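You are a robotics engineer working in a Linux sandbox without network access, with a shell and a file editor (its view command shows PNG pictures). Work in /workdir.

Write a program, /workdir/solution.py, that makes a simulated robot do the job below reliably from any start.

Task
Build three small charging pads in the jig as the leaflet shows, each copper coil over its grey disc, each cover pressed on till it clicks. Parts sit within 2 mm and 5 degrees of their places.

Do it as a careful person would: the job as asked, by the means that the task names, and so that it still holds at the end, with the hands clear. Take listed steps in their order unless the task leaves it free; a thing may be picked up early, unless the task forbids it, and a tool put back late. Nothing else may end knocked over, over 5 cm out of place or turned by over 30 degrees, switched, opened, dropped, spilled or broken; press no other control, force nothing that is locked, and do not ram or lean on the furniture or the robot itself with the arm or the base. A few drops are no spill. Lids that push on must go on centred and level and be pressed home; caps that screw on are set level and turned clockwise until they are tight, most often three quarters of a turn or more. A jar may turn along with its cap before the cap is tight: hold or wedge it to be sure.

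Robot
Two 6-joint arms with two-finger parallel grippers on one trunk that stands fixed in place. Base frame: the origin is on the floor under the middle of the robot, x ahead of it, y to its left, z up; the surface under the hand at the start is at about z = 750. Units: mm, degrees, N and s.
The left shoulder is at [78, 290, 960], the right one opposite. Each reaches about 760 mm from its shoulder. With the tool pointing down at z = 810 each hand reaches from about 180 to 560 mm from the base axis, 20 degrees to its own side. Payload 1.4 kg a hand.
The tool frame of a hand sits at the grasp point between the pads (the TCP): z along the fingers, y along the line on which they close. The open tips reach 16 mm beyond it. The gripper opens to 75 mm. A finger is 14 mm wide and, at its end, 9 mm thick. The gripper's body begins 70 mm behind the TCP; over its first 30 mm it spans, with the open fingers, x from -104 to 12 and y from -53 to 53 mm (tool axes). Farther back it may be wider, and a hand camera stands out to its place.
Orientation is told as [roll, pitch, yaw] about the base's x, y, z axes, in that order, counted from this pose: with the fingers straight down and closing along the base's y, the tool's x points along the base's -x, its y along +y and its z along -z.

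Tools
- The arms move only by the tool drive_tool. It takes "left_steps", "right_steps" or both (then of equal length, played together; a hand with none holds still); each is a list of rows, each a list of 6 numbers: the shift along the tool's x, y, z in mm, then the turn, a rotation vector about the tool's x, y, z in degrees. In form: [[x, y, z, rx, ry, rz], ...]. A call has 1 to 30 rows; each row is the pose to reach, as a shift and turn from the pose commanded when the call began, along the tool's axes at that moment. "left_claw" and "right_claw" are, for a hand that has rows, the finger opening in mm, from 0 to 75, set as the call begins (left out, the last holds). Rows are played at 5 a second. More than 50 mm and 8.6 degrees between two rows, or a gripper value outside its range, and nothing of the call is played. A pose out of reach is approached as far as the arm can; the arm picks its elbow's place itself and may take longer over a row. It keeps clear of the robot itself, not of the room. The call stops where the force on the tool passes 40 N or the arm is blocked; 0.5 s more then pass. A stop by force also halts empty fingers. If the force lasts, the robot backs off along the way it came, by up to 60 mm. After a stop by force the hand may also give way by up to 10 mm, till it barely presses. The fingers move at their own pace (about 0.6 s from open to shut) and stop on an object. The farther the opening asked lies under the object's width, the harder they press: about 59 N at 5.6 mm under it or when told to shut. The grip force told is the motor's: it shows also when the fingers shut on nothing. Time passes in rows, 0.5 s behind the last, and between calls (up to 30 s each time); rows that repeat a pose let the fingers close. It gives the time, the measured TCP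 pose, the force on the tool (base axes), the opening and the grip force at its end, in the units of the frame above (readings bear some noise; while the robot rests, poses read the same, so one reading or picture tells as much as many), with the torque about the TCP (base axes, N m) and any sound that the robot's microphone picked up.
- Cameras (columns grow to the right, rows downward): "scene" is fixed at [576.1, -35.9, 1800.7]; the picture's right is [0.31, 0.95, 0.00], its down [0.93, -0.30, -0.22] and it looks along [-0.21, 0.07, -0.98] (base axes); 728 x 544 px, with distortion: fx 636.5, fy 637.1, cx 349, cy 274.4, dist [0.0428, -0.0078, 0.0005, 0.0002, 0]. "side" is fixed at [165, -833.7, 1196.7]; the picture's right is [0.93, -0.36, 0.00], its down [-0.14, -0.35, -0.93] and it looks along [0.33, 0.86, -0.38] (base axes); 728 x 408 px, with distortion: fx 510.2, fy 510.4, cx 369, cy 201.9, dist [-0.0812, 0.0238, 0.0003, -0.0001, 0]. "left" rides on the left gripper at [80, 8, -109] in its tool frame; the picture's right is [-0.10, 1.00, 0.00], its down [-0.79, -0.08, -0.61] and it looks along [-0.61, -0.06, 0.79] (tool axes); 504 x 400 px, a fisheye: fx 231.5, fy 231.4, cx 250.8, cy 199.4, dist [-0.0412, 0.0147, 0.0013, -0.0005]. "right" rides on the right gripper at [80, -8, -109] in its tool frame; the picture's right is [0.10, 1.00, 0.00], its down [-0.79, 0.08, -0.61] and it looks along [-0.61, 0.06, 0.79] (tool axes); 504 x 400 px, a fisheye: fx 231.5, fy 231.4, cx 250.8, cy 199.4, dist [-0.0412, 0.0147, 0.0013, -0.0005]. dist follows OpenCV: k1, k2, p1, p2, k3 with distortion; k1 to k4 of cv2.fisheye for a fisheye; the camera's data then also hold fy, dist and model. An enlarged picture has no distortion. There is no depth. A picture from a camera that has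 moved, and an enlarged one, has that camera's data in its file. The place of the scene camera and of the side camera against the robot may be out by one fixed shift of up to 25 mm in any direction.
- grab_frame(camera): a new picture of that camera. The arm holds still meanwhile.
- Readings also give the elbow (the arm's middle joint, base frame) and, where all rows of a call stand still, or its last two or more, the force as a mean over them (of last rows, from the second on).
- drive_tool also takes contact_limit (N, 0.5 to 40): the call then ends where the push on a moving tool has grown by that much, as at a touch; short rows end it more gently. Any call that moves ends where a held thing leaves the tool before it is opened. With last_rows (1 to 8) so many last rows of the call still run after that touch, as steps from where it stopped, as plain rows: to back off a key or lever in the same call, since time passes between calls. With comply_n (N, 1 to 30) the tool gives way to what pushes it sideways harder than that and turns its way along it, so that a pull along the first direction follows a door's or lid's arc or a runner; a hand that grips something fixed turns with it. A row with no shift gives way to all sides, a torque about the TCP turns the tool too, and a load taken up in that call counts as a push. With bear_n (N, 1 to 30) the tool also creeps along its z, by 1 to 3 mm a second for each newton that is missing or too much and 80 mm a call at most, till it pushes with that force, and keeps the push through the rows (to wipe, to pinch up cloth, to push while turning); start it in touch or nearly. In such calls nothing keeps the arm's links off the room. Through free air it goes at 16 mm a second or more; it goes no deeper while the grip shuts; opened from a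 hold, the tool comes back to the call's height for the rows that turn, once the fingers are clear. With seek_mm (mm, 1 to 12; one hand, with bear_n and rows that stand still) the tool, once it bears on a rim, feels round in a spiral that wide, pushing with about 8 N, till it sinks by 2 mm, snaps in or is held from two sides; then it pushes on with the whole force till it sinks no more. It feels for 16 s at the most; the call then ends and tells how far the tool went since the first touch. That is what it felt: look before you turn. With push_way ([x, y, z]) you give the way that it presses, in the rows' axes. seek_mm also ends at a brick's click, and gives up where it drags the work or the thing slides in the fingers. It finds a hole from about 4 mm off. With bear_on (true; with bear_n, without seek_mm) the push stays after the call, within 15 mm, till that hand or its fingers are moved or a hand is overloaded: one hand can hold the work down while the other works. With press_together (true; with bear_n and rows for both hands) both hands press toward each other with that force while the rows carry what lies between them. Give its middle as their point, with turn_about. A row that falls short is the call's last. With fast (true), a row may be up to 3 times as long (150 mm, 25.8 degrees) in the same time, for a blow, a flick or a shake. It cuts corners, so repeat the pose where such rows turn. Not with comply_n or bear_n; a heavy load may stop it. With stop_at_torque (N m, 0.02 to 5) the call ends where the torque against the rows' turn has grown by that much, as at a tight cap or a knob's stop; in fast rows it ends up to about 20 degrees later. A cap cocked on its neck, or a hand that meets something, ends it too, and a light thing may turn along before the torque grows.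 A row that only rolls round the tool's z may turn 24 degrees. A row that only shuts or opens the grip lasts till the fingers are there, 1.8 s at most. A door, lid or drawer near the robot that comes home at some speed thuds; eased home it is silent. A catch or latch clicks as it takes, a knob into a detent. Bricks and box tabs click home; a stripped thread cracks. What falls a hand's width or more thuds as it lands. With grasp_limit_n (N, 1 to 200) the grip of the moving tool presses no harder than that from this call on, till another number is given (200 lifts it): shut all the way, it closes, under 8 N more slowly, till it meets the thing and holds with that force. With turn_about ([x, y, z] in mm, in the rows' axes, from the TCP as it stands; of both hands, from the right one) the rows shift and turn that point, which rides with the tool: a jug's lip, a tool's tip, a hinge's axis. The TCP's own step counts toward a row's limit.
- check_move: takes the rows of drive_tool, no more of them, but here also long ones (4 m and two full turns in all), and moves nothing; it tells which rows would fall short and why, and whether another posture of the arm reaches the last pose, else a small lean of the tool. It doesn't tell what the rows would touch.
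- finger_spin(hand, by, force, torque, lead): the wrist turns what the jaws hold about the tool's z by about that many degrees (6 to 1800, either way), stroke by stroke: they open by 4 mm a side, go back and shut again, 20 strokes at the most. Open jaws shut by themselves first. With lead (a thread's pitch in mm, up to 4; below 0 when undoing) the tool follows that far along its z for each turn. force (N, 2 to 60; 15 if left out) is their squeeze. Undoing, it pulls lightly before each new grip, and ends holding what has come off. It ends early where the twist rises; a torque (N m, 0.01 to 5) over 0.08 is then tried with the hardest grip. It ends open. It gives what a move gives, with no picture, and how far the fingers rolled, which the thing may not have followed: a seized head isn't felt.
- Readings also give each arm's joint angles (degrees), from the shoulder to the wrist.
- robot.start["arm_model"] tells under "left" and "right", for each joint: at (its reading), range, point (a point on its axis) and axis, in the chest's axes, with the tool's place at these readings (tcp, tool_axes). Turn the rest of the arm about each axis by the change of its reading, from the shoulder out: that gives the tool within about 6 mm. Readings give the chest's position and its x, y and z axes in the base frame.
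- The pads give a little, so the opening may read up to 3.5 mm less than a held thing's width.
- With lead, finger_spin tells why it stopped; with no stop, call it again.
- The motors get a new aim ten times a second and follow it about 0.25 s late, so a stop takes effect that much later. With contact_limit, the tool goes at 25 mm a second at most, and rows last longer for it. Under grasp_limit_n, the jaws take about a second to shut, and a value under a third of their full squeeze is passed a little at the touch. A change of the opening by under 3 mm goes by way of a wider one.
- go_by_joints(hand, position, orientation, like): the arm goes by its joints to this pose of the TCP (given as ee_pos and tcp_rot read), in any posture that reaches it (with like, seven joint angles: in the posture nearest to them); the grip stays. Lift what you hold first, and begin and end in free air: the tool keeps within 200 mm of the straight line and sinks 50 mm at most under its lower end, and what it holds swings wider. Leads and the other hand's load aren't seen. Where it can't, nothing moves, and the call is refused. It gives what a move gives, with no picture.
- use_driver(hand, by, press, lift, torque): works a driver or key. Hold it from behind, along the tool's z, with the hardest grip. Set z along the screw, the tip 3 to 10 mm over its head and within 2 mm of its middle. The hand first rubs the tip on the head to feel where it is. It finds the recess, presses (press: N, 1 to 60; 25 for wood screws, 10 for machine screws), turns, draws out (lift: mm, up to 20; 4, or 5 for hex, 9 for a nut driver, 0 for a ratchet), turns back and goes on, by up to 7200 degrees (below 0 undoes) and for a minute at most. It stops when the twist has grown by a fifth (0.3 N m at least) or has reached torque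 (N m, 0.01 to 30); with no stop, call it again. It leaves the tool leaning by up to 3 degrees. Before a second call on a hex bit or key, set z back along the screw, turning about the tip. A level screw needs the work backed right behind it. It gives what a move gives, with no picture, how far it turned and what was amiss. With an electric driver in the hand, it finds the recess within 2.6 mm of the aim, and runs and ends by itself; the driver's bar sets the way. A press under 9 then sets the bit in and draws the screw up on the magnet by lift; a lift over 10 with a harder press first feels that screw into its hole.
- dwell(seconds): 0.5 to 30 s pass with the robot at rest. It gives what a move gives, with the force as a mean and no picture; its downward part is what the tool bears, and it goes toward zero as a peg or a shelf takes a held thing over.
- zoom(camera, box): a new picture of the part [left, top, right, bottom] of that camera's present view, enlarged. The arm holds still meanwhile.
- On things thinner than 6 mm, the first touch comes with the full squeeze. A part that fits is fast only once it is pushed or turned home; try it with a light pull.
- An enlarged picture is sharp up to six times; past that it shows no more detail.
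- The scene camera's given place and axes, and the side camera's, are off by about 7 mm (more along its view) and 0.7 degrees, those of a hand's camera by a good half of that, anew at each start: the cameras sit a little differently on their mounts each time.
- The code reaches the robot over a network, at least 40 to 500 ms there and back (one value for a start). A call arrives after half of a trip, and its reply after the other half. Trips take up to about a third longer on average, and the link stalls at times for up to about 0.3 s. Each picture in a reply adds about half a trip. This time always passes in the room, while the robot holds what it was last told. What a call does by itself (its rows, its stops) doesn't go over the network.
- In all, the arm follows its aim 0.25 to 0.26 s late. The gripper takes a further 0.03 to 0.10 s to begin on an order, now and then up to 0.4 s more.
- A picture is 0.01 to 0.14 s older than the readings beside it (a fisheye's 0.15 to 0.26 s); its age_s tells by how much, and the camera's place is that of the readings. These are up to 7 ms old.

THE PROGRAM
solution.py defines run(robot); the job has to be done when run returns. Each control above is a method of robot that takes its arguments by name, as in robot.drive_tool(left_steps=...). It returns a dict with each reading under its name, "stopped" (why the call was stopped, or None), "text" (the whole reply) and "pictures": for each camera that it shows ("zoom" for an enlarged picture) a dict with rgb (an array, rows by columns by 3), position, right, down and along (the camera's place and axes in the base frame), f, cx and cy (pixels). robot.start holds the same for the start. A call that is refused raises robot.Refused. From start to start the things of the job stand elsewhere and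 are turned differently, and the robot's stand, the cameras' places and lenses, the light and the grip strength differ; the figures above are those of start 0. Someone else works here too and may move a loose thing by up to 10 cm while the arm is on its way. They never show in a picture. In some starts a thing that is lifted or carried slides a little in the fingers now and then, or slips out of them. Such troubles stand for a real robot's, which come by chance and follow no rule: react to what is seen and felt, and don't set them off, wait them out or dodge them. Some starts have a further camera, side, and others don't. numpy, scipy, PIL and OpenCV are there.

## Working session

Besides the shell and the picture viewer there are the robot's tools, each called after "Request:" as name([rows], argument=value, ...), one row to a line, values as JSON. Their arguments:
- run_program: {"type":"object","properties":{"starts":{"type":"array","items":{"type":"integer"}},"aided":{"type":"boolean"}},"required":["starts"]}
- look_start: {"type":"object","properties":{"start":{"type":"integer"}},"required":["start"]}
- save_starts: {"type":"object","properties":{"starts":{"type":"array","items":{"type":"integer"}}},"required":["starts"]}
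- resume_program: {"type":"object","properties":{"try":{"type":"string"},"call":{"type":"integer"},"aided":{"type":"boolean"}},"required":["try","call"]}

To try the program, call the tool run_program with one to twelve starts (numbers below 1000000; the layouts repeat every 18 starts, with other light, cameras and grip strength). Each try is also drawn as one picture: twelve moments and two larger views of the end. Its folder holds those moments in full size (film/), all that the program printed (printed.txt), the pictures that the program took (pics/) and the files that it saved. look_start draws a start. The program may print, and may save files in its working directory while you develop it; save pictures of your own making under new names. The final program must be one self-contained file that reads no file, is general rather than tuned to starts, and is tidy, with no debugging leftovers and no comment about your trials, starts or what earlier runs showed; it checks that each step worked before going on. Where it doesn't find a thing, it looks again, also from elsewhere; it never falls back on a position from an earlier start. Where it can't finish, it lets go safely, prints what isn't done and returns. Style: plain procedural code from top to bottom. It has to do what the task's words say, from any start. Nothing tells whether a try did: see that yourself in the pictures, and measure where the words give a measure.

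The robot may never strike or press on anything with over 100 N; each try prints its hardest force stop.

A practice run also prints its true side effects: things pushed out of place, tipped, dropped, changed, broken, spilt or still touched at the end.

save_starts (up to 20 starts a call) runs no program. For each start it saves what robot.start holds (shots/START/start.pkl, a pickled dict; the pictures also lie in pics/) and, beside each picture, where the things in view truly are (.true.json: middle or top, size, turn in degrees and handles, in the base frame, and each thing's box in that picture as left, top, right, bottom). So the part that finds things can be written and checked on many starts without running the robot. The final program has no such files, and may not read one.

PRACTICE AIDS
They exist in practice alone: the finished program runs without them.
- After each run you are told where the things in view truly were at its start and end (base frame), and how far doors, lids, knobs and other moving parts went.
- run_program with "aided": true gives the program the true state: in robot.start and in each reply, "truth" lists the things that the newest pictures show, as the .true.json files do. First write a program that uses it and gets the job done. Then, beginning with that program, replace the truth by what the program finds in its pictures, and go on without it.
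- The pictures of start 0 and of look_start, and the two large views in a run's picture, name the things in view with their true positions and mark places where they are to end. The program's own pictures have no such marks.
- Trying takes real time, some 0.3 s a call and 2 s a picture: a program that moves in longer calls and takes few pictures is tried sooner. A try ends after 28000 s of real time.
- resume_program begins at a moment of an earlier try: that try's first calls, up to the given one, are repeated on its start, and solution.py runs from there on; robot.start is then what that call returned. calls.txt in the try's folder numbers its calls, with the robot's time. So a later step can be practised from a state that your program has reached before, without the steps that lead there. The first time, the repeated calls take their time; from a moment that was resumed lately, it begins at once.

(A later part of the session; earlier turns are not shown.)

Request:
run_program(starts=[0,9,4,3,2,21,19,25,26,32], aided=true)

```text
start 0: the program ran to its end; ended at 1570 s after 921 calls; force stops 0; side effects: none; picture: runs/021_start0/film.png
truly, at the start (base frame, mm): bottom shell middle [365.0, 333.0, 771.0], turned -4.0 degrees; ferrite disc middle [526.0, 177.0, 767.0], turned -90.0 degrees; copper coil middle [528.0, -51.0, 767.0], turned -90.0 degrees; circuit board middle [450.0, 86.0, 768.0], turned -90.0 degrees; bottom shell middle [465.0, 326.0, 771.0], turned -4.0 degrees; ferrite disc middle [527.0, 101.0, 767.0], turned -90.0 degrees; copper coil middle [529.0, -127.0, 767.0], turned -90.0 degrees; circuit board middle [451.0, -14.0, 768.0], turned -90.0 degrees; bottom shell middle [565.0, 320.0, 771.0], turned -4.0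 degrees; ferrite disc middle [527.0, 25.0, 767.0], turned -90.0 degrees; copper coil middle [529.0, -203.0, 767.0], turned -90.0 degrees; circuit board middle [452.0, -114.0, 768.0], turned -90.0 degrees; top cover middle [364.0, -322.0, 771.0], turned -4.0 degrees; top cover middle [463.0, -329.0, 771.0], turned -4.0 degrees; top cover middle [563.0, -336.0, 771.0], turned -4.0 degrees; peg board middle [498.0, -14.0, 761.0], turned -90.0 degrees
truly, at the end (base frame, mm): bottom shell middle [350.0, -110.0, 773.0], turned -90.0 degrees; ferrite disc middle [366.0, 91.0, 773.0], turned -71.0 degrees; copper coil middle [366.0, -109.0, 775.0], turned -117.0 degrees; circuit board middle [331.0, 90.0, 774.0], turned -90.0 degrees; bottom shell middle [350.0, 90.0, 773.0], turned -90.0 degrees; ferrite disc middle [398.0, 4.0, 777.0], turned -67.0 degrees; copper coil middle [398.0, 3.0, 779.0], turned -110.0 degrees; circuit board middle [331.0, -110.0, 774.0], turned -90.0 degrees; bottom shell middle [382.0, 4.0, 777.0], turned -93.0 degrees; ferrite disc middle [366.0, -110.0, 773.0], turned -57.0 degrees; copper coil middle [366.0, 91.0, 775.0], turned -103.0 degrees; circuit board middle [364.0, 6.0, 779.0], turned -92.0 degrees; top cover middle [356.0, 90.0, 776.0], turned -90.0 degrees; top cover middle [388.0, 4.0, 780.0], turned -93.0 degrees; top cover middle [356.0, -110.0, 776.0], turned -90.0 degrees; post cap middle [325.0, 445.0, 757.0], turned -90.0 degrees
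[5, 5, 5] 3 1569.6

start 9: the program ran to its end; ended at 1843 s after 1040 calls; force stops 0; side effects: none; picture: runs/021_start9/film.png
truly, at the start (base frame, mm): bottom shell middle [360.0, 282.0, 771.0], turned 2.0 degrees; ferrite disc middle [532.0, 129.0, 767.0], turned -89.0 degrees; copper coil middle [534.0, -99.0, 767.0], turned -89.0 degrees; circuit board middle [455.0, 39.0, 768.0], turned -89.0 degrees; bottom shell middle [460.0, 286.0, 771.0], turned 2.0 degrees; ferrite disc middle [532.0, 53.0, 767.0], turned -89.0 degrees; copper coil middle [534.0, -175.0, 767.0], turned -89.0 degrees; circuit board middle [456.0, -61.0, 768.0], turned -89.0 degrees; bottom shell middle [560.0, 289.0, 771.0], turned 2.0 degrees; ferrite disc middle [533.0, -23.0, 767.0], turned -89.0 degrees; copper coil middle [535.0, -251.0, 767.0], turned -89.0 degrees; circuit board middle [457.0, -161.0, 768.0], turned -89.0 degrees; top cover middle [310.0, -370.0, 771.0], turned 0.0 degrees; top cover middle [410.0, -370.0, 771.0], turned 0.0 degrees; top cover middle [510.0, -371.0, 771.0], turned 0.0 degrees; post cap middle [325.0, 395.0, 757.0], turned -90.0 degrees
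truly, at the end (base frame, mm): bottom shell middle [350.0, -160.0, 773.0], turned -90.0 degrees; ferrite disc middle [396.0, 53.0, 777.0], turned -82.0 degrees; copper coil middle [366.0, -160.0, 775.0], turned -113.0 degrees; circuit board middle [361.0, 56.0, 779.0], turned -95.0 degrees; bottom shell middle [379.0, 54.0, 777.0], turned -95.0 degrees; ferrite disc middle [367.0, -60.0, 773.0], turned -65.0 degrees; copper coil middle [367.0, -60.0, 775.0], turned -106.0 degrees; circuit board middle [332.0, -60.0, 774.0], turned -90.0 degrees; bottom shell middle [350.0, -60.0, 773.0], turned -90.0 degrees; ferrite disc middle [366.0, -159.0, 773.0], turned -121.0 degrees; copper coil middle [396.0, 53.0, 779.0], turned -108.0 degrees; circuit board middle [332.0, -160.0, 774.0], turned -90.0 degrees; top cover middle [385.0, 53.0, 780.0], turned -95.0 degrees; top cover middle [356.0, -60.0, 776.0], turned -90.0 degrees; top cover middle [356.0, -160.0, 776.0], turned -90.0 degrees; post cap middle [325.0, 395.0, 757.0], turned -90.0 degrees
[5, 5, 5] 3 1842.8

start 4: the program ran to its end; ended at 748 s after 348 calls; force stops 0; side effects: none; picture: runs/021_start4/film.png
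truly, at the start (base frame, mm): bottom shell middle [299.0, 305.0, 771.0], turned -3.0 degrees; ferrite disc middle [493.0, 192.0, 767.0], turned -89.0 degrees; copper coil middle [495.0, -36.0, 767.0], turned -89.0 degrees; circuit board middle [417.0, 101.0, 768.0], turned -89.0 degrees; bottom shell middle [399.0, 300.0, 771.0], turned -3.0 degrees; ferrite disc middle [494.0, 116.0, 767.0], turned -89.0 degrees; copper coil middle [496.0, -112.0, 767.0], turned -89.0 degrees; circuit board middle [418.0, 1.0, 768.0], turned -89.0 degrees; bottom shell middle [499.0, 295.0, 771.0], turned -3.0 degrees; ferrite disc middle [494.0, 40.0, 767.0], turned -89.0 degrees; copper coil middle [497.0, -188.0, 767.0], turned -89.0 degrees; circuit board middle [419.0, -99.0, 768.0], turned -89.0 degrees; top cover middle [264.0, -307.0, 771.0], turned -1.0 degrees; top cover middle [364.0, -308.0, 771.0], turned -1.0 degrees; top cover middle [464.0, -309.0, 771.0], turned -1.0 degrees; shell board middle [399.0, 307.0, 758.0], turned -93.0 degrees
truly, at the end (base frame, mm): bottom shell middle [300.0, 90.0, 773.0], turned -90.0 degrees; ferrite disc middle [316.0, 90.0, 773.0], turned -73.0 degrees; copper coil middle [316.0, -110.0, 775.0], turned -122.0 degrees; circuit board middle [416.0, 101.0, 768.0], turned -89.0 degrees; bottom shell middle [300.0, -10.0, 773.0], turned -90.0 degrees; ferrite disc middle [317.0, -10.0, 773.0], turned -64.0 degrees; copper coil middle [317.0, -10.0, 775.0], turned -113.0 degrees; circuit board middle [418.0, 1.0, 768.0], turned -89.0 degrees; bottom shell middle [300.0, -110.0, 773.0], turned -90.0 degrees; ferrite disc middle [316.0, -109.0, 773.0], turned -57.0 degrees; copper coil middle [316.0, 89.0, 775.0], turned -101.0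 degrees; circuit board middle [419.0, -99.0, 768.0], turned -89.0 degrees; top cover middle [264.0, -307.0, 771.0], turned -1.0 degrees; top cover middle [364.0, -308.0, 771.0], turned -1.0 degrees; top cover middle [464.0, -309.0, 771.0], turned -1.0 degrees; post cap middle [275.0, 445.0, 757.0], turned -90.0 degrees
[3, 3, 3] 0 748.2

start 3: the program ran to its end; ended at 1813 s after 1011 calls; force stops 0; side effects: none; picture: runs/021_start3/film.png
truly, at the start (base frame, mm): bottom shell middle [383.0, 365.0, 771.0], turned 5.0 degrees; ferrite disc middle [587.0, 216.0, 767.0], turned -89.0 degrees; copper coil middle [591.0, -12.0, 767.0], turned -89.0 degrees; circuit board middle [512.0, 125.0, 768.0], turned -89.0 degrees; bottom shell middle [482.0, 374.0, 771.0], turned 5.0 degrees; ferrite disc middle [588.0, 140.0, 767.0], turned -89.0 degrees; copper coil middle [592.0, -88.0, 767.0], turned -89.0 degrees; circuit board middle [513.0, 25.0, 768.0], turned -89.0 degrees; bottom shell middle [582.0, 382.0, 771.0], turned 5.0 degrees; ferrite disc middle [590.0, 64.0, 767.0], turned -89.0 degrees; copper coil middle [593.0, -164.0, 767.0], turned -89.0 degrees; circuit board middle [515.0, -75.0, 768.0], turned -89.0 degrees; top cover middle [461.0, -283.0, 771.0], turned 3.0 degrees; top cover middle [561.0, -279.0, 771.0], turned 3.0 degrees; top cover middle [660.0, -274.0, 771.0], turned 3.0 degrees; shell board middle [482.0, 380.0, 758.0], turned -85.0 degrees
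truly, at the end (base frame, mm): bottom shell middle [400.0, -60.0, 773.0], turned -90.0 degrees; ferrite disc middle [416.0, 139.0, 773.0], turned -82.0 degrees; copper coil middle [435.0, 44.0, 779.0], turned -122.0 degrees; circuit board middle [381.0, 139.0, 774.0], turned -90.0 degrees; bottom shell middle [400.0, 140.0, 773.0], turned -90.0 degrees; ferrite disc middle [416.0, -60.0, 773.0], turned -73.0 degrees; copper coil middle [417.0, 139.0, 775.0], turned -68.0 degrees; circuit board middle [381.0, -60.0, 774.0], turned -90.0 degrees; bottom shell middle [420.0, 44.0, 776.0], turned -90.0 degrees; ferrite disc middle [436.0, 43.0, 777.0], turned -66.0 degrees; copper coil middle [417.0, -60.0, 775.0], turned -102.0 degrees; circuit board middle [401.0, 44.0, 776.0], turned -90.0 degrees; top cover middle [406.0, 140.0, 776.0], turned -90.0 degrees; top cover middle [425.0, 44.0, 779.0], turned 89.0 degrees; top cover middle [674.0, -275.0, 771.0], turned -9.0 degrees; post cap middle [375.0, 495.0, 757.0], turned -90.0 degrees
[5, 5, 4] 2 1813.4

start 2: the program ran to its end; ended at 2768 s after 1483 calls; force stops 0; side effects: none; picture: runs/021_start2/film.png
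truly, at the start (base frame, mm): bottom shell middle [405.0, 317.0, 771.0], turned 3.0 degrees; ferrite disc middle [578.0, 193.0, 767.0], turned -90.0 degrees; copper coil middle [579.0, -35.0, 767.0], turned -90.0 degrees; circuit board middle [501.0, 103.0, 768.0], turned -90.0 degrees; bottom shell middle [505.0, 322.0, 771.0], turned 3.0 degrees; ferrite disc middle [578.0, 117.0, 767.0], turned -90.0 degrees; copper coil middle [579.0, -111.0, 767.0], turned -90.0 degrees; circuit board middle [501.0, 3.0, 768.0], turned -90.0 degrees; bottom shell middle [605.0, 327.0, 771.0], turned 3.0 degrees; ferrite disc middle [578.0, 41.0, 767.0], turned -90.0 degrees; copper coil middle [579.0, -187.0, 767.0], turned -90.0 degrees; circuit board middle [502.0, -97.0, 768.0], turned -90.0 degrees; top cover middle [399.0, -314.0, 771.0], turned 3.0 degrees; top cover middle [498.0, -308.0, 771.0], turned 3.0 degrees; top cover middle [598.0, -303.0, 771.0], turned 3.0 degrees; post cap middle [375.0, 445.0, 757.0], turned -90.0 degrees
truly, at the end (base frame, mm): bottom shell middle [433.0, -97.0, 777.0], turned -94.0 degrees; ferrite disc middle [437.0, 76.0, 778.0], turned -88.0 degrees; copper coil middle [449.0, -98.0, 779.0], turned -126.0 degrees; circuit board middle [403.0, 82.0, 776.0], turned -101.0 degrees; bottom shell middle [421.0, 79.0, 776.0], turned -101.0 degrees; ferrite disc middle [450.0, -1.0, 777.0], turned -70.0 degrees; copper coil middle [450.0, -1.0, 779.0], turned -101.0 degrees; circuit board middle [415.0, 0.0, 779.0], turned -90.0 degrees; bottom shell middle [433.0, -1.0, 777.0], turned -90.0 degrees; ferrite disc middle [449.0, -98.0, 777.0], turned -62.0 degrees; copper coil middle [437.0, 76.0, 780.0], turned -111.0 degrees; circuit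 board middle [414.0, -96.0, 779.0], turned -94.0 degrees; top cover middle [427.0, 78.0, 780.0], turned -101.0 degrees; top cover middle [439.0, -1.0, 780.0], turned -90.0 degrees; top cover middle [439.0, -98.0, 780.0], turned 86.0 degrees; post cap middle [375.0, 445.0, 757.0], turned -90.0 degrees
[5, 5, 4] 3 2767.6

start 21: the program ran to its end; ended at 2063 s after 1183 calls; force stops 0; side effects: none; picture: runs/021_start21/film.png
truly, at the start (base frame, mm): bottom shell middle [383.0, 365.0, 771.0], turned 5.0 degrees; ferrite disc middle [587.0, 217.0, 767.0], turned -89.0 degrees; copper coil middle [591.0, -11.0, 767.0], turned -89.0 degrees; circuit board middle [511.0, 125.0, 768.0], turned -89.0 degrees; bottom shell middle [482.0, 374.0, 771.0], turned 5.0 degrees; ferrite disc middle [588.0, 141.0, 767.0], turned -89.0 degrees; copper coil middle [592.0, -87.0, 767.0], turned -89.0 degrees; circuit board middle [513.0, 25.0, 768.0], turned -89.0 degrees; bottom shell middle [582.0, 383.0, 771.0], turned 5.0 degrees; ferrite disc middle [590.0, 65.0, 767.0], turned -89.0 degrees; copper coil middle [593.0, -163.0, 767.0], turned -89.0 degrees; circuit board middle [515.0, -75.0, 768.0], turned -89.0 degrees; top cover middle [461.0, -283.0, 771.0], turned 3.0 degrees; top cover middle [561.0, -278.0, 771.0], turned 3.0 degrees; top cover middle [661.0, -274.0, 771.0], turned 3.0 degrees; shell board middle [482.0, 380.0, 758.0], turned -85.0 degrees
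truly, at the end (base frame, mm): bottom shell middle [400.0, -60.0, 773.0], turned -90.0 degrees; ferrite disc middle [416.0, 140.0, 773.0], turned -82.0 degrees; copper coil middle [417.0, -60.0, 775.0], turned -57.0 degrees; circuit board middle [381.0, 140.0, 774.0], turned -90.0 degrees; bottom shell middle [400.0, 140.0, 773.0], turned -90.0 degrees; ferrite disc middle [417.0, -60.0, 773.0], turned -79.0 degrees; copper coil middle [416.0, 140.0, 775.0], turned -70.0 degrees; circuit board middle [381.0, 40.0, 774.0], turned -90.0 degrees; bottom shell middle [400.0, 40.0, 773.0], turned -90.0 degrees; ferrite disc middle [416.0, 40.0, 773.0], turned -68.0 degrees; copper coil middle [416.0, 41.0, 775.0], turned -101.0 degrees; circuit board middle [381.0, -60.0, 774.0], turned -90.0 degrees; top cover middle [406.0, 140.0, 776.0], turned -90.0 degrees; top cover middle [406.0, 40.0, 776.0], turned 90.0 degrees; top cover middle [670.0, -275.0, 771.0], turned -6.0 degrees; post cap middle [375.0, 495.0, 757.0], turned -90.0 degrees
[5, 5, 4] 2 2063.1

start 19: the program ran to its end; ended at 1450 s after 806 calls; force stops 1, the hardest at 40 N; side effects: none; picture: runs/021_start19/film.png
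truly, at the start (base frame, mm): bottom shell middle [389.0, 327.0, 771.0], turned -6.0 degrees; ferrite disc middle [588.0, 194.0, 767.0], turned -90.0 degrees; copper coil middle [586.0, -34.0, 767.0], turned -90.0 degrees; circuit board middle [510.0, 105.0, 768.0], turned -90.0 degrees; bottom shell middle [488.0, 317.0, 771.0], turned -6.0 degrees; ferrite disc middle [587.0, 118.0, 767.0], turned -90.0 degrees; copper coil middle [585.0, -110.0, 767.0], turned -90.0 degrees; circuit board middle [509.0, 5.0, 768.0], turned -90.0 degrees; bottom shell middle [588.0, 307.0, 771.0], turned -6.0 degrees; ferrite disc middle [586.0, 42.0, 767.0], turned -90.0 degrees; copper coil middle [585.0, -186.0, 767.0], turned -90.0 degrees; circuit board middle [508.0, -95.0, 768.0], turned -90.0 degrees; top cover middle [411.0, -331.0, 771.0], turned 8.0 degrees; top cover middle [510.0, -316.0, 771.0], turned 8.0 degrees; top cover middle [609.0, -302.0, 771.0], turned 8.0 degrees; post cap middle [375.0, 445.0, 757.0], turned -90.0 degrees
truly, at the end (base frame, mm): bottom shell middle [400.0, -110.0, 773.0], turned -90.0 degrees; copper coil middle [416.0, -110.0, 775.0], turned -121.0 degrees; circuit board middle [381.0, 90.0, 774.0], turned -90.0 degrees; bottom shell middle [400.0, 90.0, 773.0], turned -90.0 degrees; ferrite disc middle [416.0, -110.0, 773.0], turned -80.0 degrees; copper coil middle [416.0, -10.0, 775.0], turned -101.0 degrees; circuit board middle [381.0, -10.0, 774.0], turned -90.0 degrees; bottom shell middle [400.0, -9.0, 773.0], turned -90.0 degrees; ferrite disc middle [416.0, -9.0, 773.0], turned -57.0 degrees; copper coil middle [417.0, 90.0, 775.0], turned -99.0 degrees; circuit board middle [381.0, -110.0, 774.0], turned -91.0 degrees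; top cover middle [406.0, 90.0, 776.0], turned -90.0 degrees; top cover middle [406.0, -9.0, 776.0], turned -90.0 degrees; top cover middle [406.0, -110.0, 776.0], turned 91.0 degrees; post cap middle [375.0, 445.0, 757.0], turned -90.0 degrees; arm collar middle [375.0, 565.0, 765.0], turned -90.0 degrees
[5, 5, 5] 3 1449.8

start 25: the program ran to its end; ended at 1133 s after 696 calls; force stops 0; side effects: none; picture: runs/021_start25/film.png
truly, at the start (base frame, mm): bottom shell middle [422.0, 323.0, 771.0], turned 0.0 degrees; ferrite disc middle [588.0, 176.0, 767.0], turned -89.0 degrees; copper coil middle [591.0, -52.0, 767.0], turned -89.0 degrees; circuit board middle [512.0, 85.0, 768.0], turned -89.0 degrees; bottom shell middle [522.0, 323.0, 771.0], turned 0.0 degrees; ferrite disc middle [589.0, 100.0, 767.0], turned -89.0 degrees; copper coil middle [593.0, -128.0, 767.0], turned -89.0 degrees; circuit board middle [514.0, -15.0, 768.0], turned -89.0 degrees; bottom shell middle [622.0, 323.0, 771.0], turned 0.0 degrees; ferrite disc middle [590.0, 24.0, 767.0], turned -89.0 degrees; copper coil middle [594.0, -204.0, 767.0], turned -89.0 degrees; circuit board middle [515.0, -115.0, 768.0], turned -89.0 degrees; top cover middle [370.0, -310.0, 771.0], turned 0.0 degrees; top cover middle [470.0, -309.0, 771.0], turned 0.0 degrees; top cover middle [570.0, -308.0, 771.0], turned 0.0 degrees; post cap middle [375.0, 445.0, 757.0], turned -90.0 degrees
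truly, at the end (base frame, mm): bottom shell middle [400.0, -110.0, 773.0], turned -90.0 degrees; ferrite disc middle [416.0, 89.0, 773.0], turned -76.0 degrees; copper coil middle [591.0, -52.0, 767.0], turned -89.0 degrees; circuit board middle [381.0, 89.0, 774.0], turned -90.0 degrees; bottom shell middle [400.0, 90.0, 773.0], turned -90.0 degrees; ferrite disc middle [416.0, -109.0, 773.0], turned -79.0 degrees; copper coil middle [417.0, -110.0, 775.0], turned -104.0 degrees; circuit board middle [514.0, -15.0, 768.0], turned -89.0 degrees; bottom shell middle [375.0, 213.0, 755.0], turned -48.0 degrees; ferrite disc middle [590.0, 24.0, 767.0], turned -89.0 degrees; copper coil middle [417.0, 89.0, 775.0], turned -100.0 degrees; circuit board middle [382.0, -109.0, 774.0], turned -90.0 degrees; top cover middle [406.0, 90.0, 776.0], turned -90.0 degrees; top cover middle [406.0, -110.0, 776.0], turned -90.0 degrees; top cover middle [570.0, -308.0, 771.0], turned 0.0 degrees; post cap middle [375.0, 445.0, 757.0], turned -90.0 degrees
[5, 0, 5] 2 1132.5

start 26: the program ran to its end; ended at 1786 s after 1009 calls; force stops 0; side effects: none; picture: runs/021_start26/film.png
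truly, at the start (base frame, mm): bottom shell middle [366.0, 376.0, 771.0], turned -5.0 degrees; ferrite disc middle [596.0, 218.0, 767.0], turned -91.0 degrees; copper coil middle [592.0, -10.0, 767.0], turned -91.0 degrees; circuit board middle [517.0, 129.0, 768.0], turned -91.0 degrees; bottom shell middle [466.0, 367.0, 771.0], turned -5.0 degrees; ferrite disc middle [595.0, 142.0, 767.0], turned -91.0 degrees; copper coil middle [590.0, -86.0, 767.0], turned -91.0 degrees; circuit board middle [515.0, 29.0, 768.0], turned -91.0 degrees; bottom shell middle [565.0, 357.0, 771.0], turned -5.0 degrees; ferrite disc middle [593.0, 66.0, 767.0], turned -91.0 degrees; copper coil middle [589.0, -162.0, 767.0], turned -91.0 degrees; circuit board middle [514.0, -71.0, 768.0], turned -91.0 degrees; top cover middle [371.0, -277.0, 771.0], turned 0.0 degrees; top cover middle [471.0, -277.0, 771.0], turned 0.0 degrees; top cover middle [571.0, -277.0, 771.0], turned 0.0 degrees; cover board middle [471.0, -277.0, 758.0], turned -90.0 degrees
truly, at the end (base frame, mm): bottom shell middle [400.0, 140.0, 773.0], turned -90.0 degrees; ferrite disc middle [417.0, 141.0, 773.0], turned -77.0 degrees; copper coil middle [416.0, 41.0, 775.0], turned -120.0 degrees; circuit board middle [381.0, 141.0, 774.0], turned -90.0 degrees; bottom shell middle [400.0, 40.0, 773.0], turned -90.0 degrees; ferrite disc middle [416.0, 40.0, 773.0], turned -76.0 degrees; copper coil middle [417.0, 141.0, 775.0], turned -98.0 degrees; circuit board middle [381.0, 41.0, 774.0], turned -90.0 degrees; bottom shell middle [400.0, -60.0, 773.0], turned -90.0 degrees; ferrite disc middle [416.0, -60.0, 773.0], turned -67.0 degrees; copper coil middle [416.0, -60.0, 775.0], turned -100.0 degrees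; circuit board middle [382.0, -60.0, 774.0], turned -89.0 degrees; top cover middle [406.0, 140.0, 776.0], turned -90.0 degrees; top cover middle [406.0, 40.0, 776.0], turned 90.0 degrees; top cover middle [406.0, -60.0, 776.0], turned 90.0 degrees; post cap middle [375.0, 495.0, 757.0], turned -90.0 degrees
[5, 5, 5] 3 1786.0

start 32: the program ran to its end; ended at 1698 s after 765 calls; force stops 3, the hardest at 40 N; side effects: none; picture: runs/021_start32/film.png
truly, at the start (base frame, mm): bottom shell middle [343.0, 361.0, 771.0], turned -7.0 degrees; ferrite disc middle [526.0, 228.0, 767.0], turned -89.0 degrees; copper coil middle [530.0, 0.0, 767.0], turned -89.0 degrees; circuit board middle [451.0, 137.0, 768.0], turned -89.0 degrees; bottom shell middle [442.0, 349.0, 771.0], turned -7.0 degrees; ferrite disc middle [528.0, 152.0, 767.0], turned -89.0 degrees; copper coil middle [532.0, -76.0, 767.0], turned -89.0 degrees; circuit board middle [453.0, 37.0, 768.0], turned -89.0 degrees; bottom shell middle [542.0, 337.0, 771.0], turned -7.0 degrees; ferrite disc middle [529.0, 76.0, 767.0], turned -89.0 degrees; copper coil middle [533.0, -152.0, 767.0], turned -89.0 degrees; circuit board middle [454.0, -63.0, 768.0], turned -89.0 degrees; top cover middle [428.0, -263.0, 771.0], turned 0.0 degrees; top cover middle [528.0, -263.0, 771.0], turned 0.0 degrees; top cover middle [628.0, -264.0, 771.0], turned 0.0 degrees; shell board middle [443.0, 356.0, 758.0], turned -97.0 degrees
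truly, at the end (base frame, mm): bottom shell middle [350.0, 140.0, 773.0], turned -90.0 degrees; ferrite disc middle [367.0, 141.0, 773.0], turned -79.0 degrees; copper coil middle [366.0, -60.0, 775.0], turned -123.0 degrees; circuit board middle [331.0, 141.0, 774.0], turned -91.0 degrees; bottom shell middle [350.0, 40.0, 773.0], turned -90.0 degrees; ferrite disc middle [366.0, 40.0, 773.0], turned -71.0 degrees; copper coil middle [367.0, 141.0, 775.0], turned -111.0 degrees; circuit board middle [331.0, 41.0, 774.0], turned -90.0 degrees; bottom shell middle [350.0, -60.0, 773.0], turned -90.0 degrees; ferrite disc middle [366.0, -59.0, 773.0], turned -63.0 degrees; copper coil middle [366.0, 41.0, 775.0], turned -102.0 degrees; circuit board middle [331.0, -59.0, 774.0], turned -90.0 degrees; top cover middle [356.0, 140.0, 776.0], turned 90.0 degrees; top cover middle [356.0, 40.0, 776.0], turned 90.0 degrees; top cover middle [641.0, -264.0, 784.0], turned 174.0 degrees; post cap middle [325.0, 495.0, 757.0], turned -90.0 degrees
[5, 5, 4] 2 1697.8
```

```bash
cd /workdir; grep -m1 "truth form" runs/021_start0/log.txt | cut -c1-300; grep -n "true bottom shell\|^==\|SOUND\|NOTE\|FAIL" runs/021_start0/log.txt | sed -E 's/ +/ /g; s/(\.[0-9])[0-9]+/\1/g' | cut -c1-140 | head -70
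```

```text
truth form ['stopped', 'text', '2.83 times; it has an f, cx and cy of its own', 'truth', 'pictures'] [{'name': 'bottom shell', 'centre': [365.0, 333.0, 771.0], 'size': [56.0, 90.0, 10.0], 'yaw': -4.0, 'tilt': 0, 'foot_top_z': [766.0, 776.0]}, {'name': 'ferrite disc', 'centre': [526.0, 177.0, 767.0],
8:== shell [344.3 321.4 766. ] to [ 339.2 -129.0] left (10, 0, 0) 13 3.0
31: true bottom shell [364, 333, 796] yaw -4.0 tilt 1
35: true bottom shell [349, -107, 815] yaw -90.0 tilt 1
38: true bottom shell [350, -110, 790] yaw -90.0 tilt 0
42: true bottom shell [351, -112, 783] yaw -90.0 tilt 0
46: true bottom shell [352, -112, 782] yaw -90.0 tilt 1
50: true bottom shell [350, -110, 773] yaw -90.0 tilt 0
59:== shell [544.5 309.2 766. ] to [338.3 -29.0] left (5, 0, 0) 10 93.0
83: true bottom shell [562, 320, 794] yaw -4.0 tilt 3
87: true bottom shell [348, -7, 815] yaw -90.0 tilt 0
90: true bottom shell [350, -11, 788] yaw -90.0 tilt 0
94: true bottom shell [352, -12, 782] yaw -90.0 tilt 0
98: true bottom shell [350, -10, 773] yaw -90.0 tilt 1
103: true bottom shell [350, -10, 773] yaw -90.0 tilt 0
108:== shell [444.2 314.9 766. ] to [337.4 70.9] left (0, 0, 0) 4 155.7
120: true bottom shell [465, 326, 795] yaw -4.0 tilt 0
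124: true bottom shell [351, 91, 819] yaw -90.0 tilt 0
127: true bottom shell [350, 89, 787] yaw -90.0 tilt 0
131: true bottom shell [352, 89, 780] yaw -90.0 tilt 0
132: true bottom shell [352, 89, 781] yaw -90.0 tilt 0
136: true bottom shell [350, 90, 773] yaw -90.0 tilt 1
141: true bottom shell [350, 90, 773] yaw -90.0 tilt 0
146:== disc [509.7 7.0 766. ] to [ 349.6 -129.4] left (20, 0, 0) 25 206.2
202:== disc [508.6 82.6 766. ] to [348.7 -28.5] left (10, 0, 0) 15 277.2
248:== disc [507.5 159.4 766. ] to [347.9 71.4] left (10, 0, 0) 15 340.9
298:== coil [510.2 -68.9 766. ] to [ 349.6 -129.3] right (10, 0, 0) 15 404.4
348:== coil [509.0 -69.7 766. ] to [ 349.6 -129.4] right (15, 0, 0) 20 480.6
392:== coil [ 511.2 -144.8 766. ] to [348.5 -28.4] right (10, 0, 0) 15 542.8
440:== coil [ 513.2 -220.9 766. ] to [347.8 71.1] right (5, 0, 0) 10 606.1
493:== board [433.2 -32.5 766. ] to [ 314.6 -129.4] right (0, 0, 0) 5 672.2
509: NOTE grip changed [ 0.2 0.0 -2.3 -3.1 0.0 0.4] 0.6 1.0
513:NOTE test drop [ 315.3 -128.6 811.0]
519:NOTE lost board [ 315.3 -128.6 766. ]
525:NOTE found [ 315.1 -129.2 771.6] yaw 1 tilt 1
528:== board [431.6 67.9 766. ] to [312.3 71.4] left (0, 0, 0) 4 733.2
555:NOTE test drop [329.9 69.9 811.2]
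561:NOTE lost board [329.9 69.9 766. ]
567:NOTE found [329.2 69.3 776.5] yaw 0 tilt 1
568:== board [329.2 69.3 776.5] to [312.8 71.0] left (0, 0, 0) 4 809.0
609: true bottom shell [349, 90, 773] yaw -90.0 tilt 0
619:== board [ 435.0 -132.8 766. ] to [313.6 -29.0] right (0, 0, 0) 4 874.3
640:NOTE test drop [317.1 -31.4 809.8]
646:NOTE lost board [317.1 -31.4 766. ]
652:NOTE found [317.4 -30.3 775.7] yaw 0 tilt 25
654:== board [317.4 -30.3 775.7] to [313.6 -28.9] right (0, 0, 0) 17 950.6
706:== cover [ 547.7 -353.7 766. ] to [ 339.1 -129.1] right (0, 0, 0) 5 1023.4
737:SOUND heard: snap
747:== cover [ 448.0 -347.6 766. ] to [338.1 -28.5] right (0, 0, 0) 4 1083.8
800:SOUND heard: snap
804: true bottom shell [350, -10, 774] yaw -90.0 tilt 1
811: true bottom shell [351, -10, 776] yaw -90.0 tilt 1
819: true bottom shell [354, -7, 780] yaw -90.0 tilt 2
827: true bottom shell [353, -7, 778] yaw -89.0 tilt 1
839: true bottom shell [351, -10, 778] yaw -90.0 tilt 1
847: true bottom shell [354, -8, 778] yaw -90.0 tilt 2
861: true bottom shell [353, -9, 776] yaw -90.0 tilt 2
869: true bottom shell [353, -9, 775] yaw -90.0 tilt 3
881: true bottom shell [354, -9, 776] yaw -89.0 tilt 3
889: true bottom shell [355, -8, 778] yaw -89.0 tilt 0
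897: true bottom shell [358, -7, 778] yaw -90.0 tilt 1
905: true bottom shell [358, -7, 778] yaw -90.0 tilt 0
911: true bottom shell [358, -7, 777] yaw -90.0 tilt 0
926: true bottom shell [359, -6, 779] yaw -89.0 tilt 0
942: true bottom shell [359, -6, 777] yaw -89.0 tilt 0
949: true bottom shell [358, -7, 779] yaw -89.0 tilt 0
963: true bottom shell [359, -6, 778] yaw -89.0 tilt 0
970: true bottom shell [360, -7, 816] yaw -90.0 tilt 0
977: true bottom shell [361, -6, 785] yaw -90.0 tilt 1
985: true bottom shell [361, -6, 778] yaw -90.0 tilt 1
993: true bottom shell [362, -5, 778] yaw -90.0 tilt 1
```

```bash
cd /workdir; sed -n 747,822p runs/021_start0/log.txt | grep -v "^   move" | sed -E 's/ +/ /g; s/\[ /[/g; s/ \]/]/g; s/(\.[0-9])[0-9]+/\1/g' | cut -c1-150; for s in 9 3 2 21 19 26 25 32; do echo "--- $s"; grep -n "^== cover\|SOUND\|  down\|pressed" runs/021_start$s/log.txt | sed -n '/== cover/,$p' | sed -E 's/ +/ /g; s/\[ /[/g; s/ \]/]/g; s/(\.[0-9])[0-9]+/\1/g' | cut -c1-100 | grep -A1 -B1 "snap"; done
```

```text
== cover [448.0 -347.6 766.] to [338.1 -28.5] right (0, 0, 0) 4 1083.8
 look 200 r 0.8 [0.8 0.8] off [-0.2 1.9 2.3 0.4 -0.1 0.0] pe:0.7/26 co:0.8/143 co:0.8/177 co:0.8/163 cpu 0.5
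 look 201 r 0.7 [0.7 0.7] off [-1.2 0.6 -0.2 0.0 0.0 0.0] pe:0.7/105 co:0.8/156 co:0.8/204 co:0.7/510 cpu 0.7
 servo [1.1 1.2 -0.9 0.1 0.0 -0.1]
 servo [1.1 1.2 -16.9 0.1 0.0 -0.1]
 look 202 r 0.7 off [0.1 0.4 0.2 -0.0 -0.1 0.0] pe:0.8/81 co:0.8/136 co:0.7/201 co:0.6/570 cpu 0.3
 servo [0.7 -0.3 -1.0 -0.2 0.1 -0.0]
 look 203 r 0.7 off [-0.3 -1.3 0.0 -0.0 -0.0 -0.1] pe:0.8/82 co:0.7/138 co:0.7/196 co:0.6/567 cpu 0.3
 servo [-1.9 -0.1 -0.2 -0.1 -0.9 0.5]
 look 204 r 0.7 off [-0.0 0.3 -0.1 0.0 0.0 0.1] pe:0.8/82 co:0.7/135 co:0.7/199 co:0.6/569 cpu 0.4
 servo [-0.3 -0.1 0.0 -0.1 -1.4 0.4]
 closed 55.4
 true top cover [464, -329, 796] yaw -4.0 tilt 0
 look 205 r 0.7 [0.7 0.7] off [0.5 0.2 -0.0 -0.0 0. 0.0] pe:0.8/85 co:0.8/142 co:0.7/220 he:0.6/569 cpu 1.3
 grip vs plan [-0.2 -0.0 -0.2 0.2 1.5 -0.4] width 55.4 tips -0.9
 true top cover [355, -10, 821] yaw -90.0 tilt 1
 look 206 r 0.6 [0.6 0.6] off [-0.0 -0.1 0.5 -0.0 -0.0 0.1] pe:0.7/166 di:0.3/57 co:0.5/88 bo:0.6/148 bo:0.5/155 ji:0.6/603 co:0.8/177 sh:0.5/105 sh:0
 true top cover [356, -10, 786] yaw -90.0 tilt 1
 look 207 r 0.5 [0.6 0.6] off [-0.1 0.1 -0.4 0.0 -0.0 -0.0] pe:0.7/128 di:0.4/65 co:0.6/102 bo:0.6/176 ji:0.6/604 co:0.7/197 sh:0.5/103 sh:0.5/261 sh:
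 servo [-3.4 -3.3 -5.0 -0.8 -0.6 0.2]
 true top cover [359, -7, 784] yaw -90.0 tilt 2
 look 208 r 0.5 off [0.2 -0.2 -0.0 0.0 -0.0 0.0] pe:0.7/86 di:0.4/67 co:0.6/104 bo:0.6/182 ji:0.6/601 co:0.7/179 sh:0.5/109 sh:0.5/274 sh:0.4/180 he:0
 servo [1.1 0.7 -2.4 0.1 -1.4 -0.0]
 true top cover [357, -8, 780] yaw -90.0 tilt 1
 look 209 r 0.5 off [0.0 -0.1 -0.1 -0. -0.0 -0.1] pe:0.7/128 di:0.4/69 co:0.5/105 bo:0.6/186 ji:0.6/624 co:0.7/180 sh:0.5/108 sh:0.5/267 sh:0.4/162 he
 servo [0.5 0.5 1.8 -0.1 -0.6 0.2]
 true top cover [356, -9, 779] yaw -90.0 tilt 1
 look 210 r 0.5 off [0.2 -0.3 -0.0 0.0 0.0 0.] pe:0.7/128 di:0.5/68 co:0.5/105 bo:0.6/185 ji:0.5/640 co:0.7/180 sh:0.5/112 sh:0.5/265 sh:0.3/142 he:0.
 servo [-0.0 -0.0 2.3 -0.1 -0.5 0.3]
 true top cover [357, -8, 781] yaw -90.0 tilt 1
 look 211 r 0.6 off [-0.0 -0.1 -0.0 0.0 -0.0 -0.1] pe:0.7/128 di:0.5/68 co:0.5/104 bo:0.6/184 ji:0.6/611 co:0.7/182 sh:0.5/108 sh:0.5/265 sh:0.3/151 h
 servo [-0.0 -0.0 0.9 -0.1 -0.6 0.3]
 true copper coil [367, -10, 775] yaw -107.0 tilt 0
 true circuit board [332, -9, 774] yaw -90.0 tilt 0
 true top cover [356, -10, 777] yaw -90.0 tilt 1
 look 212 r 0.6 off [0.3 0.0 0.6 0.0 -0.1 0.1] pe:0.7/128 di:0.5/68 co:0.5/106 bo:0.6/188 ji:0.6/649 co:0.7/181 sh:0.5/109 sh:0.5/267 sh:0.5/72 he:0.7
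 down 2 [-0.1 -0.1 1.2 -0.4 -0.2 -0.2] lowest 0.0 [-3. -1. 2.1]
 look 213 r 0.6 off [0.1 0.1 0.4 -0.0 0.0 -0.0] pe:0.7/128 di:0.5/68 co:0.5/107 bo:0.6/188 ji:0.6/648 co:0.7/182 sh:0.5/109 sh:0.5/267 sh:0.5/72 he:0.
 down 7 [-0.0 -0.1 0.9 -0.4 -0.1 -0.3] lowest 0.0 [-5.8 -6.2 4.4]
SOUND heard: snap
 true ferrite disc [366, -9, 775] yaw -65.0 tilt 1
 true copper coil [366, -10, 777] yaw -107.0 tilt 1
 true bottom shell [350, -10, 774] yaw -90.0 tilt 1
 true circuit board [332, -9, 776] yaw -90.0 tilt 1
 look 214 r 0.6 off [-0.7 -0.0 -1.3 -0.0 0.0 -0.0] pe:0.7/128 di:0.5/68 co:0.5/107 bo:0.6/188 ji:0.6/653 co:0.7/183 sh:0.5/109 sh:0.5/267 sh:0.5/90 he
 servo [-0.5 -0.2 4.1 -0.5 -0.1 0.2]
 true ferrite disc [367, -9, 776] yaw -65.0 tilt 1
 true copper coil [367, -10, 778] yaw -107.0 tilt 1
 true bottom shell [351, -10, 776] yaw -90.0 tilt 1
 true circuit board [332, -9, 777] yaw -90.0 tilt 1
 true top cover [357, -9, 779] yaw -90.0 tilt 1
 look 215 r 0.6 off [-0.1 -0.0 -0.1 0.0 0.0 -0.0] pe:0.7/128 di:0.5/68 co:0.5/105 bo:0.6/186 ji:0.5/644 co:0.7/184 sh:0.5/111 sh:0.5/265 sh:0.5/139 he
 servo [-1.6 -0.8 2.3 -0.4 -0.4 0.1]
 true ferrite disc [370, -7, 780] yaw -64.0 tilt 2
 true copper coil [370, -7, 782] yaw -107.0 tilt 2
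 true bottom shell [354, -7, 780] yaw -90.0 tilt 2
 true circuit board [336, -7, 781] yaw -89.0 tilt 2
 true top cover [360, -7, 783] yaw -90.0 tilt 2
 look 216 r 0.5 off [0. 0.2 0.2 -0.0 -0.0 0.0] pe:0.7/88 di:0.5/67 co:0.6/104 bo:0.6/183 bo:0.3/17 ji:0.5/629 co:0.7/177 sh:0.5/107 sh:0.5/272 sh:0.2/
--- 9
808: down 2 [-0.0 -0.1 0.7 -0.3 0.1 -0.2] lowest 0.0 [-2.2 -1.2 3.3]
809:SOUND heard: snap
813: down 7 [0.3 0.0 -0.3 -0.3 0.1 -0.2] lowest 0.0 [-3.2 -1.3 6.6]
--
848:== cover [392. -143.1 781.1] to [375.0 -46.6] right (0, 0, 0) 5 1297.1
874:SOUND heard: snap
880: down 2 [0.2 0.0 0.1 -0.1 0.1 -0.0] lowest 0.0 [-1.8 -0.7 3.3]
--
960: down 2 [-0.0 0.2 1.1 -0.1 -0.0 -0.1] lowest 0.0 [-5.4 -5.4 2.9]
961:SOUND heard: snap
965: down 7 [-0.0 0.1 1.0 -0.0 -0.0 0.] lowest 0.0 [-2.2 -3.4 4.3]
--- 3
682: down 2 [-0.4 -0.0 1.1 -0.4 -0.0 0.1] lowest 0.0 [-2.6 -4.7 2.7]
683:SOUND heard: snap
691: down 7 [0.1 0.2 0.6 0.0 0.0 0.4] lowest 0.0 [2.1 3.3 2.7]
--
744: down 2 [0.0 -0.3 1.5 -0.2 -1.1 -0.2] lowest 0.0 [-12. -8.6 1.4]
745:SOUND heard: snap
753: down 7 [0.2 0.1 0.7 -0.1 -0.9 -0.2] lowest 0.0 [-10.1 -8.7 2.5]
--- 2
673:== cover [414.0 -332.3 766.] to [418.1 71.6] right (10, 0, 0) 14 1011.2
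734:SOUND heard: snap
806: down 2 [-1.1 0.3 4.0 1.5 -1.7 0.4] lowest 0.0 [-3.3 -4.1 1.8]
--
1551: down 7 [0.0 -0.0 0.9 -0.3 -0.2 -0.1] lowest 0.0 [-5. -4.2 3.8]
1552:SOUND heard: snap
1638: down 2 [-0.7 0.1 4.0 -0.6 -0.7 -0.1] lowest 0.0 [-5.4 -5.1 3.4]
--
2142: down 2 [-0.1 0.6 2.0 -0.0 -1.0 0.0] lowest 0.0 [-3.6 -2.9 3.8]
2143:SOUND heard: snap
2148: down 7 [-2.1 -0.0 -0.2 -0.3 0.3 0.0] lowest 0.0 [-7.3 -3.6 5.2]
--- 21
858: down 7 [-0.7 0.1 1.2 -0.1 0.1 -0.0] lowest 0.0 [-6. -8.1 0.7]
876:SOUND heard: snap
878: pressed 12 [0.6 -0.7 13.5]
--
931: down 2 [-0.1 -0.4 1.2 -0.2 0.0 -0.2] lowest 0.0 [-9.7 -9.5 2.5]
932:SOUND heard: snap
936: down 7 [0.1 0.1 0.1 0. 0.0 0.1] lowest 0.0 [2.1 1.5 4.4]
--- 19
826: down 2 [-0.1 -0.2 1.2 -0.2 -0.4 0.0] lowest 0.0 [-8.8 -10.3 2.4]
827:SOUND heard: snap
835: down 7 [0.1 0.0 0.4 -0.1 -0.2 0.1] lowest 0.0 [-8.7 -11.2 4.3]
844:== cover [517.1 -333.4 766.] to [412.6 -27.0] right (0, 0, 0) 5 1226.7
878:SOUND heard: snap
882: down 2 [0.1 -0.1 0.2 -0.0 0.0 -0.2] lowest 0.0 [-5. -4.5 1.9]
--
973: down 2 [-0.1 0.2 0.7 -0.1 -0.1 0.0] lowest 0.0 [-6.1 -3.2 3.9]
974:SOUND heard: snap
979: down 7 [0.2 -0.0 -0.0 -0.1 -0.0 0.1] lowest 0.0 [-5.2 -2.3 4.8]
--- 26
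802: down 7 [0.4 0.2 1.0 -0.5 -0.5 0.5] lowest 0.0 [6.1 9.7 4.8]
803:SOUND heard: snap
849: down 2 [1.3 2.1 5.8 0.7 -1.5 -0.0] lowest 0.0 [-8.5 -11.6 1.2]
--
1105: down 2 [-0.0 0.1 0.7 0.1 0.2 0.0] lowest 0.0 [-3.1 -0.9 2.]
1106:SOUND heard: snap
1111: down 7 [0.2 0.1 -0.1 0.1 0.2 0.2] lowest 0.0 [-7.6 -4.2 4.7]
--
1251: down 7 [0.2 -0.0 1.1 -0.8 -1.7 0.0] lowest 0.0 [4.1 3.5 6.3]
1268:SOUND heard: snap
1269: pressed 12 [0.3 -1. 12.9]
--- 25
745:== cover [363.6 -303.1 766.] to [396.1 100.3] right (15, 0, 0) 18 996.2
777:SOUND heard: snap
782: down 2 [0.0 -0.2 0.2 -0.9 -0.4 -0.3] lowest 0.0 [-3.1 -4.3 2.9]
788:== cover [462.7 -297.9 766.] to [397.3 -99.1] right (0, 0, 0) 4 1061.4
817:SOUND heard: snap
822: down 2 [0.0 0.0 0.0 -0.1 0.7 -0.0] lowest 0.0 [-7.2 -4.1 2.9]
--- 32
732: down 7 [0.2 0.1 0.9 -0.2 -0.9 -0.1] lowest 0.0 [0. -0.8 4.6]
749:SOUND heard: snap
750: pressed 12 [-0.2 -0.6 14.7]
--
794: down 2 [-0.2 -0.1 1.0 -0.3 -0. 0.1] lowest 0.0 [-5.4 -4.9 3.]
795:SOUND heard: snap
801: down 7 [0.1 0.1 0.0 -0.3 0.0 0.1] lowest 0.0 [-5.3 -6.7 5.4]
```

```bash
cd /workdir; c() { grep -v "^   move" | sed -E 's/ +/ /g; s/\[ /[/g; s/ \]/]/g; s/(\.[0-9])[0-9]+/\1/g' | cut -c1-${1:-150}; }; sed -n '/== board/,$p' runs/021_start4/log.txt | c | head -40; echo; echo ---- 25; sed -n '/NOTE slipped/,$p' runs/021_start25/log.txt | c 220 | head -40
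```

```text
---- 25
NOTE slipped shell 39.7 319.0 [450.7 196.6 816.8]
STOPPED stopped in row 15 (left hand): the held thing left the tool; the commanded pose is now the measured one
 jump miss [-0.3 0.0 0.0 0.0 -0.0 0.4]
 tray peg board 0.5 [0.7 -0.1 0. 0. 0. 0.0]
 tray cover rack 0.5 [0.7 -1.7 0. -0. -0. 0.4]
 tray shell rack 0.8 [1.2 0.3 0. 0. -0. 0.0]
NOTE lost shell [449.7 195.4 766.]
 above [('0.5 1.0', [453.0, 207.0], 2), ('0.2 0.9', [376.0, 98.0], 2), ('0.2 1.0', [413.0, 99.0], 3), ('0.2 0.7', [366.0, 119.0], 7)]
 true bottom shell [375, 213, 755] yaw -48.0 tilt 0
 look 67 l 0.6 [0.6 0.6] off [1.5 -4.4 4.1 2.6 -0.6 -0.2] pe:0.8/163 di:0.5/43 di:0.5/63 bo:0.5/194 ji:0.6/270 sh:0.7/118 sh:0.4/259 cpu 1.4
 inspect [0.0 0.0 0.0 0.0 0.0 0.0 0.0 0.0 0.0 0.0 0.0] [-1.2 25.3 11.7 -18.2 -21.7 9.2]
 look 69 l 0.6 [0.6 0.6] off [1.7 -3.4 3.2 1.3 -0.4 0.0] pe:0.7/82 di:0.6/29 bo:0.5/148 bo:0.4/89 ji:0.6/861 sh:0.5/707 cpu 1.6
 inspect [0.2 0.2 0.2 0.2 0.2 0.2 0.2 0.2 0.2 0.2 0.2] [2.4 0.5 -1.0 -2.2 -0.2 -0.1]
 look 71 l 0.6 [0.6 0.6] off [-0.0 -0.3 0.2 0.0 0.0 0.0] pe:0.8/101 di:0.6/40 di:0.6/56 co:0.4/50 bo:0.5/142 ji:0.6/1163 sh:0.5/716 cpu 1.9
 inspect [0.3 0.2 0.2 0.2 0.2 0.2 0.2 0.2 0.2 0.2 0.1] [-1.2 2.1 3.0 1. 0.1 -0.3]
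 look 73 l 0.6 [0.6 0.6] off [-0.1 0.7 -0.3 -0.4 -0.1 -0.1] pe:0.8/162 di:0.4/18 di:0.6/59 bo:0.5/175 ji:0.6/306 sh:0.7/97 sh:0.5/347 cpu 1.6
 inspect [0.1 0.1 0.1 0.1 0.1 0.1 0.1 0.0 0.0 0.0 0.0] [-48.5 -10.3 -12.6 34.7 11.1 -7.0]
FAIL shell 1
CHECKPOINT 387.8
== disc [579.4 112.0 766.] to [408.1 -99.1] left (20, 0, 0) 26 387.8
 look 75 l 0.6 [0.6 0.2 0.2 0.6] off [-0.6 -0.8 2.9 0.2 -1.0 0.0] pe:0.7/208 di:0.6/81 di:0.5/63 di:0.5/53 co:0.5/54 co:0.5/67 bo:0.5/217 bo:0.5/157 ji:0.6/47 cpu 1.5
 look 76 l 0.3 [0.6 0.6] off [-3.7 0.0 -0.8 0.9 -1.5 0.2] pe:0.4/310 di:0.2/122 di:0.2/221 di:0.2/129 co:0.3/67 co:0.2/72 bo:0.5/256 bo:0.5/120 cpu 1.3
 servo [2.4 -0.1 -11.1 1.4 -2.3 -0.2]
 look 77 l 0.5 off [2.9 -0.2 -1.3 -0.6 2.4 -0.2] pe:0.6/298 di:0.4/118 di:0.4/221 di:0.5/88 co:0.4/65 co:0.5/71 bo:0.5/269 bo:0.5/136 ji:0.8/21 cpu 0.9
 servo [-4.1 -1.1 11.3 -1.1 2.3 0.5]
 look 78 l 0.5 off [1. -0.2 0.2 0.1 0.3 0.1] pe:0.7/305 di:0.5/120 di:0.5/216 di:0.5/91 co:0.5/71 bo:0.6/268 bo:0.5/135 ji:0.8/23 cpu 0.6
 servo [-5.4 -0.2 9.4 -0.8 2.1 -0.0]
 look 79 l 0.3 off [-2.5 0.1 0.6 0.8 -1.1 0.0] pe:0.4/298 di:0.1/121 di:0.2/216 di:0.1/102 co:0.4/67 co:0.4/72 bo:0.5/254 bo:0.5/118 ji:0.8/17 cpu 0.9
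 servo [-3.4 -0.1 4.4 0.6 0.2 -0.1]
 jump miss [0.0 0.0 -0.1 0.0 0.0 0.0]
 look 80 l 0.5 [0.6 0.6] off [1.9 0.2 -1.0 -0.7 1.1 -0.1] pe:0.6/367 di:0.5/119 di:0.5/141 co:0.5/69 bo:0.5/227 bo:0.5/158 ji:0.7/30 cpu 1.2
 inspect [0.4 0.4 0.4 0.4 0.4] [0.4 -0.1 -0.2 -0.0 0.1 0.1]
 placed [0.7 -0.2 -0.2 -0.0 0.1 -20.7] tilt 0.1
== disc [579.3 111.9 766.] to [408.1 -99.1] left (20, 0, 0) 26 418.3
 look 82 l 0.6 [0.6 0.6 0.6 0.6] off [-1.2 -0.4 0.2 0.0 -0.2 -0.1] pe:0.7/207 di:0.6/82 di:0.5/63 di:0.5/53 co:0.5/51 co:0.5/66 bo:0.5/216 bo:0.5/154 ji:0.6/43 cpu 1.6
 look 83 l 0.4 [0.6 0.6] off [-0.1 1.5 -2.3 0.1 1.0 0.0] pe:0.5/302 di:0.4/130 di:0.1/218 di:0.2/127 co:0.5/66 co:0.5/71 bo:0.5/249 bo:0.5/135 cpu 1.3
 jump miss [-0.0 0.4 -0.4 0.1 -0.0 0.0]
 look 84 l 0.6 [0.6 0.6] off [0.8 -0.2 1.7 -0.2 -0.4 -0.0] pe:0.6/368 di:0.5/111 di:0.5/145 co:0.5/59 co:0.5/68 bo:0.5/230 bo:0.5/160 ji:0.8/25 cpu 1.8
 inspect [0.4 0.4 0.4 0.4 0.4] [-0. -0.0 -0.1 -0.1 0.2 0.0]
 placed [0.5 -0.1 -0.1 -0.1 0.1 -21.0] tilt 0.2
```

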